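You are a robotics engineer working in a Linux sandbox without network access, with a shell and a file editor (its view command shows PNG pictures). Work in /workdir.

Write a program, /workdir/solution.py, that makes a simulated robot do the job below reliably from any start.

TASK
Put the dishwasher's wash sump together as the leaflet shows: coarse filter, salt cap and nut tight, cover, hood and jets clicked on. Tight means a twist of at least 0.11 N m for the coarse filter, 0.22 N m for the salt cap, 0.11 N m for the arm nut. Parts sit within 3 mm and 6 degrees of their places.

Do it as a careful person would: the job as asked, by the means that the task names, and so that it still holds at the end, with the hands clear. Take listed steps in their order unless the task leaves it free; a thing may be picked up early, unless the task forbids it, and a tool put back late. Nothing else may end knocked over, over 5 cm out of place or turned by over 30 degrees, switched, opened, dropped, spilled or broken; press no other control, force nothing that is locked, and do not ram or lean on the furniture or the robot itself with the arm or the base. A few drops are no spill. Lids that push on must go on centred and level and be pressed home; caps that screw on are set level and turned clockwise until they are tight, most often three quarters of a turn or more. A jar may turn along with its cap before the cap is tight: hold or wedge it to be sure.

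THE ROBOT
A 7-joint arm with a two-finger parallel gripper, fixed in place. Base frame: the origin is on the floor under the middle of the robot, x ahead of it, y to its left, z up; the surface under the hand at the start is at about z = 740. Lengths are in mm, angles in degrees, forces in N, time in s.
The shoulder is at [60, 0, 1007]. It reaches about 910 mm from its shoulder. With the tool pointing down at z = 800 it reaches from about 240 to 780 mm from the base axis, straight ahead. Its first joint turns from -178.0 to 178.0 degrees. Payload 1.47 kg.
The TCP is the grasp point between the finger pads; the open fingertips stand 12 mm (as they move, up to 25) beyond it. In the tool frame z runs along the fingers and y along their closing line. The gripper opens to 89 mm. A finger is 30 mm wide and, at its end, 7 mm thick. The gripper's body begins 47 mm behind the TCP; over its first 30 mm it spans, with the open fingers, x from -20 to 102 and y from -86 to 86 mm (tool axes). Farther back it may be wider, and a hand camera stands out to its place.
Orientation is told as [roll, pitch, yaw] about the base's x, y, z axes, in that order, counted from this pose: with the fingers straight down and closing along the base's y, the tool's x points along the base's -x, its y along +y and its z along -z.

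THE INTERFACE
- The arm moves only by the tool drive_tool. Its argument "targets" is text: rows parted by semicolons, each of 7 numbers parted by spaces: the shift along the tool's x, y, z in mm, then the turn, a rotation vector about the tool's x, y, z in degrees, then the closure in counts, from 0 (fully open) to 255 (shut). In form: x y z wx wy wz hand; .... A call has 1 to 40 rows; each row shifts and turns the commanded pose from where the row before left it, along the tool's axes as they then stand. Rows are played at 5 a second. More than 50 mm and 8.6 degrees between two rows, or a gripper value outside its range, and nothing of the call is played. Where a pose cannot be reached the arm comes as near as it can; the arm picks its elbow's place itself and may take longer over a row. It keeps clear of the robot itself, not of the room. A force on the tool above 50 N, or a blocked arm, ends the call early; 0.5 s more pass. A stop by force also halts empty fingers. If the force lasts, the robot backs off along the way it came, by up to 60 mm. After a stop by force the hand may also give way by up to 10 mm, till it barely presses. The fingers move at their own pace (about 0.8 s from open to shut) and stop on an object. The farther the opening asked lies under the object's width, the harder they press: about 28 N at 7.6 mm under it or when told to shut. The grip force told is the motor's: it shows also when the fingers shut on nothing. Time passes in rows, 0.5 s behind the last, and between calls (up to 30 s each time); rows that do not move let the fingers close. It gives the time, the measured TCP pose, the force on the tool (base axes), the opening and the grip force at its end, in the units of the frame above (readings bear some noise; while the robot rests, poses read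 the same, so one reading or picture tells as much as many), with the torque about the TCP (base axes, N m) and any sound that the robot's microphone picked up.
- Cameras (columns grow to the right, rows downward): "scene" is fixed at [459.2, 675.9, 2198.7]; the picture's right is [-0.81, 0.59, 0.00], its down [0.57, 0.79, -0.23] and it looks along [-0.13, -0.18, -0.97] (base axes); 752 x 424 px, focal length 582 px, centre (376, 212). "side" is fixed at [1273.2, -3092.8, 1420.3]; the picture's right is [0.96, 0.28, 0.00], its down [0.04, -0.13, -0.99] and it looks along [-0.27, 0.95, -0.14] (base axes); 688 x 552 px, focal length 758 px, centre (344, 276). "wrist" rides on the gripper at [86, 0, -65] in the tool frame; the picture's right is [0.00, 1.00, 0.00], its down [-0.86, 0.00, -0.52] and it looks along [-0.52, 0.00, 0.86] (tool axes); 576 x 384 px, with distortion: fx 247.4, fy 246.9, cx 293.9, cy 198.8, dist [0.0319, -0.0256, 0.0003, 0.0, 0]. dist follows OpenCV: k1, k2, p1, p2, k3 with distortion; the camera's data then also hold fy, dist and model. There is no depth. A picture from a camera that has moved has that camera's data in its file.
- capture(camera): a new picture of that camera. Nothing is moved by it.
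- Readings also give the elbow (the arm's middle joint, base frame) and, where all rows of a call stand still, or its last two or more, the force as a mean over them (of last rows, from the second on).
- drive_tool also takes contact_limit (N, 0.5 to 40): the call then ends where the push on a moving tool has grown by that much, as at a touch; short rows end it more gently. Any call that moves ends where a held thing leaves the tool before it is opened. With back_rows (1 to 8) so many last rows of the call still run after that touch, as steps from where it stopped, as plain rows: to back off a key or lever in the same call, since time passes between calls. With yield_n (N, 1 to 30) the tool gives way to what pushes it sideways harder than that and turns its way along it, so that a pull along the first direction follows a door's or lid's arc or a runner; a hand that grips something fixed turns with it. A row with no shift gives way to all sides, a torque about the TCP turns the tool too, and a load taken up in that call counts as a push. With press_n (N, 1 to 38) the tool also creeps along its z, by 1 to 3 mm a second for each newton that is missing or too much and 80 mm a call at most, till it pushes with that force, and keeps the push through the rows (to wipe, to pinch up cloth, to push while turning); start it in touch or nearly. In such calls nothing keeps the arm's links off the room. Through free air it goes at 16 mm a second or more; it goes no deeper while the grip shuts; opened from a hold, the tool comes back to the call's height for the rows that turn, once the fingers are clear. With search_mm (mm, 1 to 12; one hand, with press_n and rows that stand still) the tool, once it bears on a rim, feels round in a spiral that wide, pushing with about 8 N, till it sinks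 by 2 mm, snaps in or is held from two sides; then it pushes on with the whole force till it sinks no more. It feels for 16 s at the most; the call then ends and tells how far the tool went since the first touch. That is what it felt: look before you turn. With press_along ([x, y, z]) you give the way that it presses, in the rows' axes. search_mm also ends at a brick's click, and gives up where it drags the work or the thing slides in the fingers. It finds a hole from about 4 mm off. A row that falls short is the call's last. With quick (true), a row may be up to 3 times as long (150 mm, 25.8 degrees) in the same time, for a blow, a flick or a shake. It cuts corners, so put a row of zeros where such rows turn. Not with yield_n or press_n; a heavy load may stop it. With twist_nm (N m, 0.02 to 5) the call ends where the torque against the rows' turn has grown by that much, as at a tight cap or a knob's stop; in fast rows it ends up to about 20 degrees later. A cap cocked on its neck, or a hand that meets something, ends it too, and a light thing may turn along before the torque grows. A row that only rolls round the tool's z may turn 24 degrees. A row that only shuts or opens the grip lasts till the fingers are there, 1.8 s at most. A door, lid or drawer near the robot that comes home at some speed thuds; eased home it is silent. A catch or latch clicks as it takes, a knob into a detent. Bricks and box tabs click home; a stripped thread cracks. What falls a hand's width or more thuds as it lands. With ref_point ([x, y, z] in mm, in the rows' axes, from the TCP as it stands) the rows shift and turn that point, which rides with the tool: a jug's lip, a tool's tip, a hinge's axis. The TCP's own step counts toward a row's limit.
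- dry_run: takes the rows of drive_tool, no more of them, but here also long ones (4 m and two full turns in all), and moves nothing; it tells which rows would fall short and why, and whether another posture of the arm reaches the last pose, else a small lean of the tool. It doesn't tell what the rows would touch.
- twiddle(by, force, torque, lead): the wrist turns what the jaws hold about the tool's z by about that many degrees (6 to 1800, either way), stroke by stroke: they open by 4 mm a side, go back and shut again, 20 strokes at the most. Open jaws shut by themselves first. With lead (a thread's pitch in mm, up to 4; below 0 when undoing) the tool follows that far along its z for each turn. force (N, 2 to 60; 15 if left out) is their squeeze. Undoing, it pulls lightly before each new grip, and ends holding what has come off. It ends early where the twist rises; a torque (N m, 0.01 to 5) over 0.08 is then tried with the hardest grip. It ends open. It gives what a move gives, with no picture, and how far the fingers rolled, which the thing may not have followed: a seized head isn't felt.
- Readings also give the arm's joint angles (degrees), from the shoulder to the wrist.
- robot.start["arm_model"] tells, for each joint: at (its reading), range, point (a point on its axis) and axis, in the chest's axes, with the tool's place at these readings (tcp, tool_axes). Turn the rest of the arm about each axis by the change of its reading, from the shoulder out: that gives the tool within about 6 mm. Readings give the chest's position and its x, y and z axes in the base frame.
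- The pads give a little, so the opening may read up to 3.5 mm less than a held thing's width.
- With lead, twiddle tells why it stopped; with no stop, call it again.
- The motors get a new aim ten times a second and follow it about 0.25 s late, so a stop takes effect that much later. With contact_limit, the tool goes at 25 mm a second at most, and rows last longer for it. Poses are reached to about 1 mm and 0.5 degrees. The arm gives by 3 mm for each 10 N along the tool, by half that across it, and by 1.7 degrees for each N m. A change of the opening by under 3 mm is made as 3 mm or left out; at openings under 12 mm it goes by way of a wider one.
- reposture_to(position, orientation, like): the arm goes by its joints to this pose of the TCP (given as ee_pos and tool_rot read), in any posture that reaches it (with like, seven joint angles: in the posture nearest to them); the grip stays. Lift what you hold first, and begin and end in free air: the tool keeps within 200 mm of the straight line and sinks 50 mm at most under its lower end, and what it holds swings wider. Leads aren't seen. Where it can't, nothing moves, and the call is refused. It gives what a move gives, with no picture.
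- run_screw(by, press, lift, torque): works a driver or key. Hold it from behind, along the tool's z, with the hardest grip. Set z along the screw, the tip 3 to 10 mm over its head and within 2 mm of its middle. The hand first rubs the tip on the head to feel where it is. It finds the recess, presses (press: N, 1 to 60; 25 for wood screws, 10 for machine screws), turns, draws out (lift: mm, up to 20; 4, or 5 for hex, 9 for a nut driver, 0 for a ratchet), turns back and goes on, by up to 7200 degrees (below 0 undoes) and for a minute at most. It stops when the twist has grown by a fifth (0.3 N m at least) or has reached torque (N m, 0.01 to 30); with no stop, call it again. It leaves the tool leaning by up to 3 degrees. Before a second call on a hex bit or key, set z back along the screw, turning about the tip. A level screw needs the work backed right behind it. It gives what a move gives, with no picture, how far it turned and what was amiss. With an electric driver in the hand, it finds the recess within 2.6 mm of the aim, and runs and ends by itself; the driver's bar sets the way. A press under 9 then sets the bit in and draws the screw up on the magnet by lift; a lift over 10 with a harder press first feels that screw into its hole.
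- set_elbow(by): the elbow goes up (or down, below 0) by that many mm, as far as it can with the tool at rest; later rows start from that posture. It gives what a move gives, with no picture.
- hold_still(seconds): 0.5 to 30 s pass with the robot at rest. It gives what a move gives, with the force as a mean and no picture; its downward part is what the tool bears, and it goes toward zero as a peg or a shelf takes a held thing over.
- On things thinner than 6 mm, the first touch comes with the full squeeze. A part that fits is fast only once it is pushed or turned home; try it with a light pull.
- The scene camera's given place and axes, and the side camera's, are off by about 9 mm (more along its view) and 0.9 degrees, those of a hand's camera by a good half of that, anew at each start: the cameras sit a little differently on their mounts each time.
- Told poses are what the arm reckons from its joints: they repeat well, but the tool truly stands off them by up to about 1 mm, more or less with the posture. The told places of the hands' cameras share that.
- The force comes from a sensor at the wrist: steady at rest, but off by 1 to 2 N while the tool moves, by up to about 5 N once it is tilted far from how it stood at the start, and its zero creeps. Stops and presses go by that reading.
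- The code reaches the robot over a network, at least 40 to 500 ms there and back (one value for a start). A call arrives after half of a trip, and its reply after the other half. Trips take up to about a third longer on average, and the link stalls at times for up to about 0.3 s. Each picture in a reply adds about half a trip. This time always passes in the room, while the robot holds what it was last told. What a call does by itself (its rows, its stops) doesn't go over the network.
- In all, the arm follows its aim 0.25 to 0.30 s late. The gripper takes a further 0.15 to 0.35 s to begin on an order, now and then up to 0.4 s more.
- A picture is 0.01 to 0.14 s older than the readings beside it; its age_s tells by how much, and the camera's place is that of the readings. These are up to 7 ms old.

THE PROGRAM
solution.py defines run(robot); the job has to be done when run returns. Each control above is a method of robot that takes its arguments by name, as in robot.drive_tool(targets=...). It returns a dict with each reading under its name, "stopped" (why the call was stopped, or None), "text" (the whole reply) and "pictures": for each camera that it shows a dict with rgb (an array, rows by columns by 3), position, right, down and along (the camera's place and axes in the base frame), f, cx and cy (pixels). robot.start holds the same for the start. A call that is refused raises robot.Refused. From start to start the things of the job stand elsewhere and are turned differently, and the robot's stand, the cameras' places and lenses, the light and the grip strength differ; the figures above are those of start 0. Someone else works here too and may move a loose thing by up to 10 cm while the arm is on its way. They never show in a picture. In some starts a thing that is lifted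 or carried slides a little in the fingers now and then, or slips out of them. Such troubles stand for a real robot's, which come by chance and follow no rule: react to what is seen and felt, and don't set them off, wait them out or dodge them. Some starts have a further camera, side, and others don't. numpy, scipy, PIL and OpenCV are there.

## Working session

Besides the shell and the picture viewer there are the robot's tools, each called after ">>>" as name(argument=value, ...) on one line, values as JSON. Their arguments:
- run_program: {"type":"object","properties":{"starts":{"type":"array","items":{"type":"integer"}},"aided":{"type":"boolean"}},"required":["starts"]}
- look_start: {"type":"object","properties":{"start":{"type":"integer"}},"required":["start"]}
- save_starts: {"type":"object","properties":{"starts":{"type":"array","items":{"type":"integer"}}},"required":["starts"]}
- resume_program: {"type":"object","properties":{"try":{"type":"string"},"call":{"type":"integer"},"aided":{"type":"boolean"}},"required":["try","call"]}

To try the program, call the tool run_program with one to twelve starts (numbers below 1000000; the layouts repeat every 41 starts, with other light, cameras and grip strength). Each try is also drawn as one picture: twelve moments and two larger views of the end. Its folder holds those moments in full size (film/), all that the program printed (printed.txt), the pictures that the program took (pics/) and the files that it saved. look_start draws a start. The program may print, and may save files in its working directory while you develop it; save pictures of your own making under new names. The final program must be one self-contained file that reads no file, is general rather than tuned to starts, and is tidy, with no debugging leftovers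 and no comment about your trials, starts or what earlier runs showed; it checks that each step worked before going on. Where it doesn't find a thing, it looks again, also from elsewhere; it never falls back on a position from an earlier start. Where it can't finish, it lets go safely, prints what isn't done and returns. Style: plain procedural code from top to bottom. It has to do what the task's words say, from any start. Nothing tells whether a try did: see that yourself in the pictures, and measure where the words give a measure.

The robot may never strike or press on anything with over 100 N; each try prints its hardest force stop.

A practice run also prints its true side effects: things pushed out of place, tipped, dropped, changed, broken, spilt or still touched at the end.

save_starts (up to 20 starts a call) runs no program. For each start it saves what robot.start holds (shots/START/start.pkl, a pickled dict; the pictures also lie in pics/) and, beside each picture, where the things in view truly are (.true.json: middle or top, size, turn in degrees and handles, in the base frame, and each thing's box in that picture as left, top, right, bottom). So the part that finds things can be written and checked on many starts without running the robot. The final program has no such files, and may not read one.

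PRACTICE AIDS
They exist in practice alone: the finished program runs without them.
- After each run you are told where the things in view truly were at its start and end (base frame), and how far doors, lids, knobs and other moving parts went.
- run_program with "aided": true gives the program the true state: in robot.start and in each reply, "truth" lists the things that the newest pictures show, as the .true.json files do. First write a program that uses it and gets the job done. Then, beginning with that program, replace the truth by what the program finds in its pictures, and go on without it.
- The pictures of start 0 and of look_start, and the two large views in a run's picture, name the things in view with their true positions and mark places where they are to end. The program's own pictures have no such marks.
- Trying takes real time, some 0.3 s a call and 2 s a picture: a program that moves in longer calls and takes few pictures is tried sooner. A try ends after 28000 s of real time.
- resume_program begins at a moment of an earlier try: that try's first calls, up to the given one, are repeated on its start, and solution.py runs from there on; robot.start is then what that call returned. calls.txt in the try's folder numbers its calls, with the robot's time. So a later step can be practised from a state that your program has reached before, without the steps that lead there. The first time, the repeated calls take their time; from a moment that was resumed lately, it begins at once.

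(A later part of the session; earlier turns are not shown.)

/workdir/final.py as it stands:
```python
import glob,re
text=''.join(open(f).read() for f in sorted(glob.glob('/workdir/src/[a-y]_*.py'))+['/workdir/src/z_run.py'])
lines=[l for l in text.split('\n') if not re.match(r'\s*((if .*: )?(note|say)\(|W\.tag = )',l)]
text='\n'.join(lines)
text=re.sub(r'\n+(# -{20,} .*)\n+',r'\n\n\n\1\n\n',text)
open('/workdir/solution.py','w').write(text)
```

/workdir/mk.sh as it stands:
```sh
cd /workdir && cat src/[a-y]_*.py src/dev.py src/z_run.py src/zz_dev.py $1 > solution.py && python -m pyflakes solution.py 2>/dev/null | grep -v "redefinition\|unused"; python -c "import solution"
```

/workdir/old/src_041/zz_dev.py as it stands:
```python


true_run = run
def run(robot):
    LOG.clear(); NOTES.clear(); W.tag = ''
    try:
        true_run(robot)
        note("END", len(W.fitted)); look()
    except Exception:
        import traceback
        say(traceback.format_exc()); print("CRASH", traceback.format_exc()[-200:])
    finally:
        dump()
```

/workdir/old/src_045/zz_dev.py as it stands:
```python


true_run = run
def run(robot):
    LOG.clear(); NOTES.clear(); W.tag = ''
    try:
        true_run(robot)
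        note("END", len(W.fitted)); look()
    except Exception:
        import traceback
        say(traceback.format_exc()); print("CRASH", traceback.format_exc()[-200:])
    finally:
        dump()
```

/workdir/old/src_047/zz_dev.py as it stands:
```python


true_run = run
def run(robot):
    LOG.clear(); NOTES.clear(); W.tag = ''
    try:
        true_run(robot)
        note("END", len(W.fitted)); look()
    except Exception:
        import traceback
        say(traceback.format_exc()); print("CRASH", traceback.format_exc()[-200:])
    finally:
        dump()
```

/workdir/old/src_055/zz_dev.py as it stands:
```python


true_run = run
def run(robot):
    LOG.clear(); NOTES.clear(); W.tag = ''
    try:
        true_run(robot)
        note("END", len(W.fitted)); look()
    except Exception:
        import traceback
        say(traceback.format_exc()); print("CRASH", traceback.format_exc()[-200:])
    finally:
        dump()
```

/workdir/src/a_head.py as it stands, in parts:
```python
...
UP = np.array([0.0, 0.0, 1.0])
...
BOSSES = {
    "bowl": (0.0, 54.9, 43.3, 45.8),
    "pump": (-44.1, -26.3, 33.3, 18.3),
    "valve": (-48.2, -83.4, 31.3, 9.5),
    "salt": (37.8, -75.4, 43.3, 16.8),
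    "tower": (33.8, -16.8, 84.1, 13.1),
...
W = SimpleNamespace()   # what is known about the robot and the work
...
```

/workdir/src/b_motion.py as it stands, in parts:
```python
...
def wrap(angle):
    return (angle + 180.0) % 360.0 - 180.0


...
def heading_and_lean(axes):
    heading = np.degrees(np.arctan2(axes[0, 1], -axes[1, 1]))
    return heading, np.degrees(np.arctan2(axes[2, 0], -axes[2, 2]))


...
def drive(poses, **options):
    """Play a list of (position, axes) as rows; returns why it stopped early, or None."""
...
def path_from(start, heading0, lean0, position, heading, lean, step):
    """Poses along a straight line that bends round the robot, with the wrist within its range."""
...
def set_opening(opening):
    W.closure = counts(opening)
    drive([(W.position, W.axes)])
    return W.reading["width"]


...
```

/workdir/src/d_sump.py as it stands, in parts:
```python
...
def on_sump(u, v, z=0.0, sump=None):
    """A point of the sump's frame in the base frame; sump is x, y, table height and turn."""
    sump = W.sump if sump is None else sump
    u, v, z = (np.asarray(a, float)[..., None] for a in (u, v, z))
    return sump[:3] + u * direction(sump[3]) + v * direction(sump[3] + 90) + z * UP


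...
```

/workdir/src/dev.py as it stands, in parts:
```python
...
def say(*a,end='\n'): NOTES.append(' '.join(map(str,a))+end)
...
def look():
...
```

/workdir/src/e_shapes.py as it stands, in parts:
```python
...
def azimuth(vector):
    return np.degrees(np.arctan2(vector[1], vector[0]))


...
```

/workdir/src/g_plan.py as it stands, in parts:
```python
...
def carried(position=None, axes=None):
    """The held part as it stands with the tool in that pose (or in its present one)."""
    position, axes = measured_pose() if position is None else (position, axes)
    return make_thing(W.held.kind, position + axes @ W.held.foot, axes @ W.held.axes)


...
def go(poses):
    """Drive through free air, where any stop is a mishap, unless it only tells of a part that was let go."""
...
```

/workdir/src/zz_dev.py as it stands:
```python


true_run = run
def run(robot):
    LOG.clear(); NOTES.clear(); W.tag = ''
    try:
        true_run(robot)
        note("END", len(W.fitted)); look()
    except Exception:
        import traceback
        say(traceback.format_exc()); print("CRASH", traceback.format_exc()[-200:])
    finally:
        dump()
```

```bash
cd /workdir; cat > e46.py <<'E'
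STEPS = STEPS[10:12] + STEPS[13:]
true_square = square_arm
def yaw(t):
    look(); J=[np.array(x['centre']) for x in W.truth if x['name']=='spray jet' and x['centre'][2]>845]
    c=min(J,key=lambda c:np.linalg.norm(c[:2]-W.position[:2])) if J else None
    say(t, '-' if c is None else '%.1f'%(wrap(2*(azimuth(c-on_sump(*BOSSES['tower'][:2]))-W.sump[3]-90))/2), end=' | ')
def square_arm(arm, peg):
    yaw('YAW before'); true_square(arm, peg); yaw('YAW squared')
    thing, W.held = carried(), None
    set_opening(W.grip_width+8); yaw('open')
    drive(5*[(W.position,W.axes)]); yaw('wait')
    go(path_from(W.position, *heading_and_lean(W.axes), W.position + 34 * UP, *heading_and_lean(W.axes), 12)); yaw('up')
    drive(10*[(W.position,W.axes)]); yaw('wait'); say('')
true_back_off = back_off
def back_off(thing, gap=None):
    if thing.kind != 'spray jet': true_back_off(thing, gap)
E
sed -i 's/^STEPS = .*/STEPS = STEPS[10:]/' e46.py; sh mk.sh e46.py
```

```text
(no output)
```

>>> run_program(starts=[148,132], aided=true)

```text
start 148: the program ran to its end; ended at 462 s after 282 calls; force stops 0; side effects: none; picture: runs/057_start148/film.png
truly, at the start (base frame, mm): fine filter middle [616.0, 309.0, 763.0], turned 178.0 degrees; filter plate middle [356.0, 370.0, 749.0], turned -19.0 degrees; pump impeller middle [627.0, 229.0, 757.0], turned 158.0 degrees; pump seal middle [608.0, -136.0, 751.0], turned -88.0 degrees; check valve middle [477.0, -48.0, 756.0], turned 176.0 degrees; salt seal middle [523.0, -139.0, 751.0], turned -88.0 degrees; bearing ring middle [448.0, -142.0, 751.0], turned -88.0 degrees; spray arm middle [378.0, 103.0, 752.0], turned -85.0 degrees; coarse filter middle [524.0, 319.0, 764.0], turned -171.0 degrees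; pump cover middle [633.0, 116.0, 753.0], turned -104.0 degrees; valve hood middle [605.0, -75.0, 754.0], turned -174.0 degrees; salt cap middle [642.0, 14.0, 750.0], turned -150.0 degrees; arm nut middle [528.0, -205.0, 749.0], turned -91.0 degrees; spray jet middle [587.0, -199.0, 748.0], turned 98.0 degrees; spray jet middle [422.0, -212.0, 748.0], turned -130.0 degrees; spray jet middle [317.0, 100.0, 748.0], turned -11.0 degrees
truly, at the end (base frame, mm): fine filter middle [616.0, 309.0, 763.0], turned 178.0 degrees; filter plate middle [356.0, 370.0, 749.0], turned -19.0 degrees; pump impeller middle [627.0, 229.0, 757.0], turned 158.0 degrees; pump seal middle [608.0, -136.0, 751.0], turned -88.0 degrees; check valve middle [477.0, -48.0, 756.0], turned 176.0 degrees; salt seal middle [523.0, -139.0, 751.0], turned -88.0 degrees; spray arm middle [537.0, 93.0, 840.0], turned -89.0 degrees; coarse filter middle [524.0, 319.0, 764.0], turned -171.0 degrees; pump cover middle [633.0, 116.0, 753.0], turned -104.0 degrees; valve hood middle [605.0, -75.0, 754.0], turned -174.0 degrees; salt cap middle [642.0, 14.0, 750.0], turned -150.0 degrees; arm nut middle [537.0, 93.0, 856.0], turned -20.0 degrees; spray jet middle [539.0, -35.0, 852.0], turned 100.0 degrees; spray jet middle [536.0, 165.0, 852.0], turned 61.0 degrees; spray jet middle [535.0, 221.0, 852.0], turned -11.0 degrees; ring rest middle [528.0, -139.0, 744.0], turned -88.0 degrees
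The arm nut is tight: 0.19 N m after 2153 degrees.
The sump is put together.

start 132: the program ran to its end; ended at 510 s after 315 calls; force stops 0; side effects: none; picture: runs/057_start132/film.png
truly, at the start (base frame, mm): fine filter middle [153.0, 734.0, 763.0], turned 26.0 degrees; filter plate middle [133.0, 572.0, 749.0], turned -22.0 degrees; pump impeller middle [214.0, 689.0, 757.0], turned -121.0 degrees; pump seal middle [568.0, 344.0, 751.0], turned -51.0 degrees; check valve middle [425.0, 317.0, 756.0], turned 165.0 degrees; salt seal middle [502.0, 290.0, 751.0], turned -51.0 degrees; bearing ring middle [444.0, 243.0, 751.0], turned -51.0 degrees; spray arm middle [257.0, 339.0, 752.0], turned -50.0 degrees; coarse filter middle [279.0, 639.0, 764.0], turned 99.0 degrees; pump cover middle [46.0, 647.0, 753.0], turned 122.0 degrees; valve hood middle [678.0, 444.0, 754.0], turned 38.0 degrees; salt cap middle [494.0, 444.0, 750.0], turned -133.0 degrees; arm nut middle [394.0, 194.0, 749.0], turned -38.0 degrees; spray jet middle [468.0, 170.0, 748.0], turned -138.0 degrees; spray jet middle [228.0, 279.0, 748.0], turned -158.0 degrees; spray jet middle [381.0, 328.0, 748.0], turned -178.0 degrees
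truly, at the end (base frame, mm): fine filter middle [153.0, 734.0, 763.0], turned 26.0 degrees; filter plate middle [133.0, 572.0, 749.0], turned -22.0 degrees; pump impeller middle [214.0, 689.0, 757.0], turned -121.0 degrees; pump seal middle [568.0, 344.0, 751.0], turned -51.0 degrees; check valve middle [425.0, 317.0, 756.0], turned 165.0 degrees; salt seal middle [502.0, 290.0, 751.0], turned -51.0 degrees; bearing ring middle [350.0, 480.0, 826.0], turned -48.0 degrees; spray arm middle [350.0, 480.0, 840.0], turned -44.0 degrees; coarse filter middle [279.0, 639.0, 764.0], turned 99.0 degrees; pump cover middle [46.0, 647.0, 753.0], turned 122.0 degrees; valve hood middle [678.0, 444.0, 754.0], turned 38.0 degrees; salt cap middle [494.0, 444.0, 750.0], turned -133.0 degrees; arm nut middle [349.0, 481.0, 856.0], turned 34.0 degrees; spray jet middle [258.0, 570.0, 852.0], turned 169.0 degrees; spray jet middle [441.0, 391.0, 852.0], turned -72.0 degrees; spray jet middle [298.0, 531.0, 852.0], turned 4.0 degrees
The arm nut is tight: 0.18 N m after 2152 degrees.
Trying again: the fingers missed the spray jet.
The sump is put together.
```

```bash
cd /workdir; grep -a "YAW\|arm yaw" runs/057_start*/notes.txt | cut -c1-220
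```

```text
runs/057_start132/notes.txt:[173] arm yaw 89.7 0.4 4.7 TRUE[ 0.  -0.4  0. ] t0 y90
runs/057_start132/notes.txt:[371] arm yaw 89.9 0.38 3.0 TRUE[ 0.  -0.4  0. ] t0 y90
runs/057_start132/notes.txt:3.9:14 YAW before - | [394] squared -0.2 90.4 [ 1.1 -1.5  4.5]
runs/057_start132/notes.txt:YAW squared - | open 0.5 | wait 0.5 | up 0.5 | wait 0.5 | 
runs/057_start132/notes.txt:[424] arm yaw 89.3 0.26 2.0 TRUE[0.  0.6 0. ] t0 y90
runs/057_start132/notes.txt:9.7:14 YAW before -1.5 | [444] squared -1.0 89.4 [0.2 0.6 3.3]
runs/057_start132/notes.txt:YAW squared -0.4 | open -0.4 | wait -0.4 | up 0.2 | wait 0.2 | 
runs/057_start132/notes.txt:[471] arm yaw 89.9 0.3 2.0 TRUE[0.  0.6 0. ] t0 y90
runs/057_start132/notes.txt:4.4:14 YAW before -0.4 | [496] squared 0.0 90.0 [-1.1  1.2  4.2]
runs/057_start132/notes.txt:YAW squared -0.4 | open 0.1 | wait 0.1 | up 0.4 | wait 0.4 | 
runs/057_start148/notes.txt:[168] arm yaw 91.1 0.39 4.0 TRUE[ 0.2 -0.3  0. ] t0 y91
runs/057_start148/notes.txt:[323] arm yaw 90.4 0.32 3.0 TRUE[ 0.2 -0.3  0. ] t0 y91
runs/057_start148/notes.txt:4.1:12 YAW before - | [347] squared 0.5 90.0 [0.3 1.7 3.3]
runs/057_start148/notes.txt:YAW squared - | open 0.4 | wait 0.4 | up -0.0 | wait -0.0 | 
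runs/057_start148/notes.txt:[378] arm yaw 89.7 0.31 2.0 TRUE[ 0.2 -0.3  0. ] t0 y90
runs/057_start148/notes.txt:8.8:13 YAW before -1.0 | [397] squared -0.8 89.9 [ 0.7 -0.2  3.2]
runs/057_start148/notes.txt:YAW squared -0.2 | open -0.2 | wait -0.2 | up -0.2 | wait -0.2 | 
runs/057_start148/notes.txt:[422] arm yaw 89.8 0.27 2.0 TRUE[ 0.2 -0.3  0. ] t0 y90
runs/057_start148/notes.txt:4.1:14 YAW before -0.2 | [447] squared -0.5 90.2 [0.6 0.  4.2]
runs/057_start148/notes.txt:YAW squared -0.2 | open 0.3 | wait 0.3 | up 0.7 | wait 0.7 | 
```

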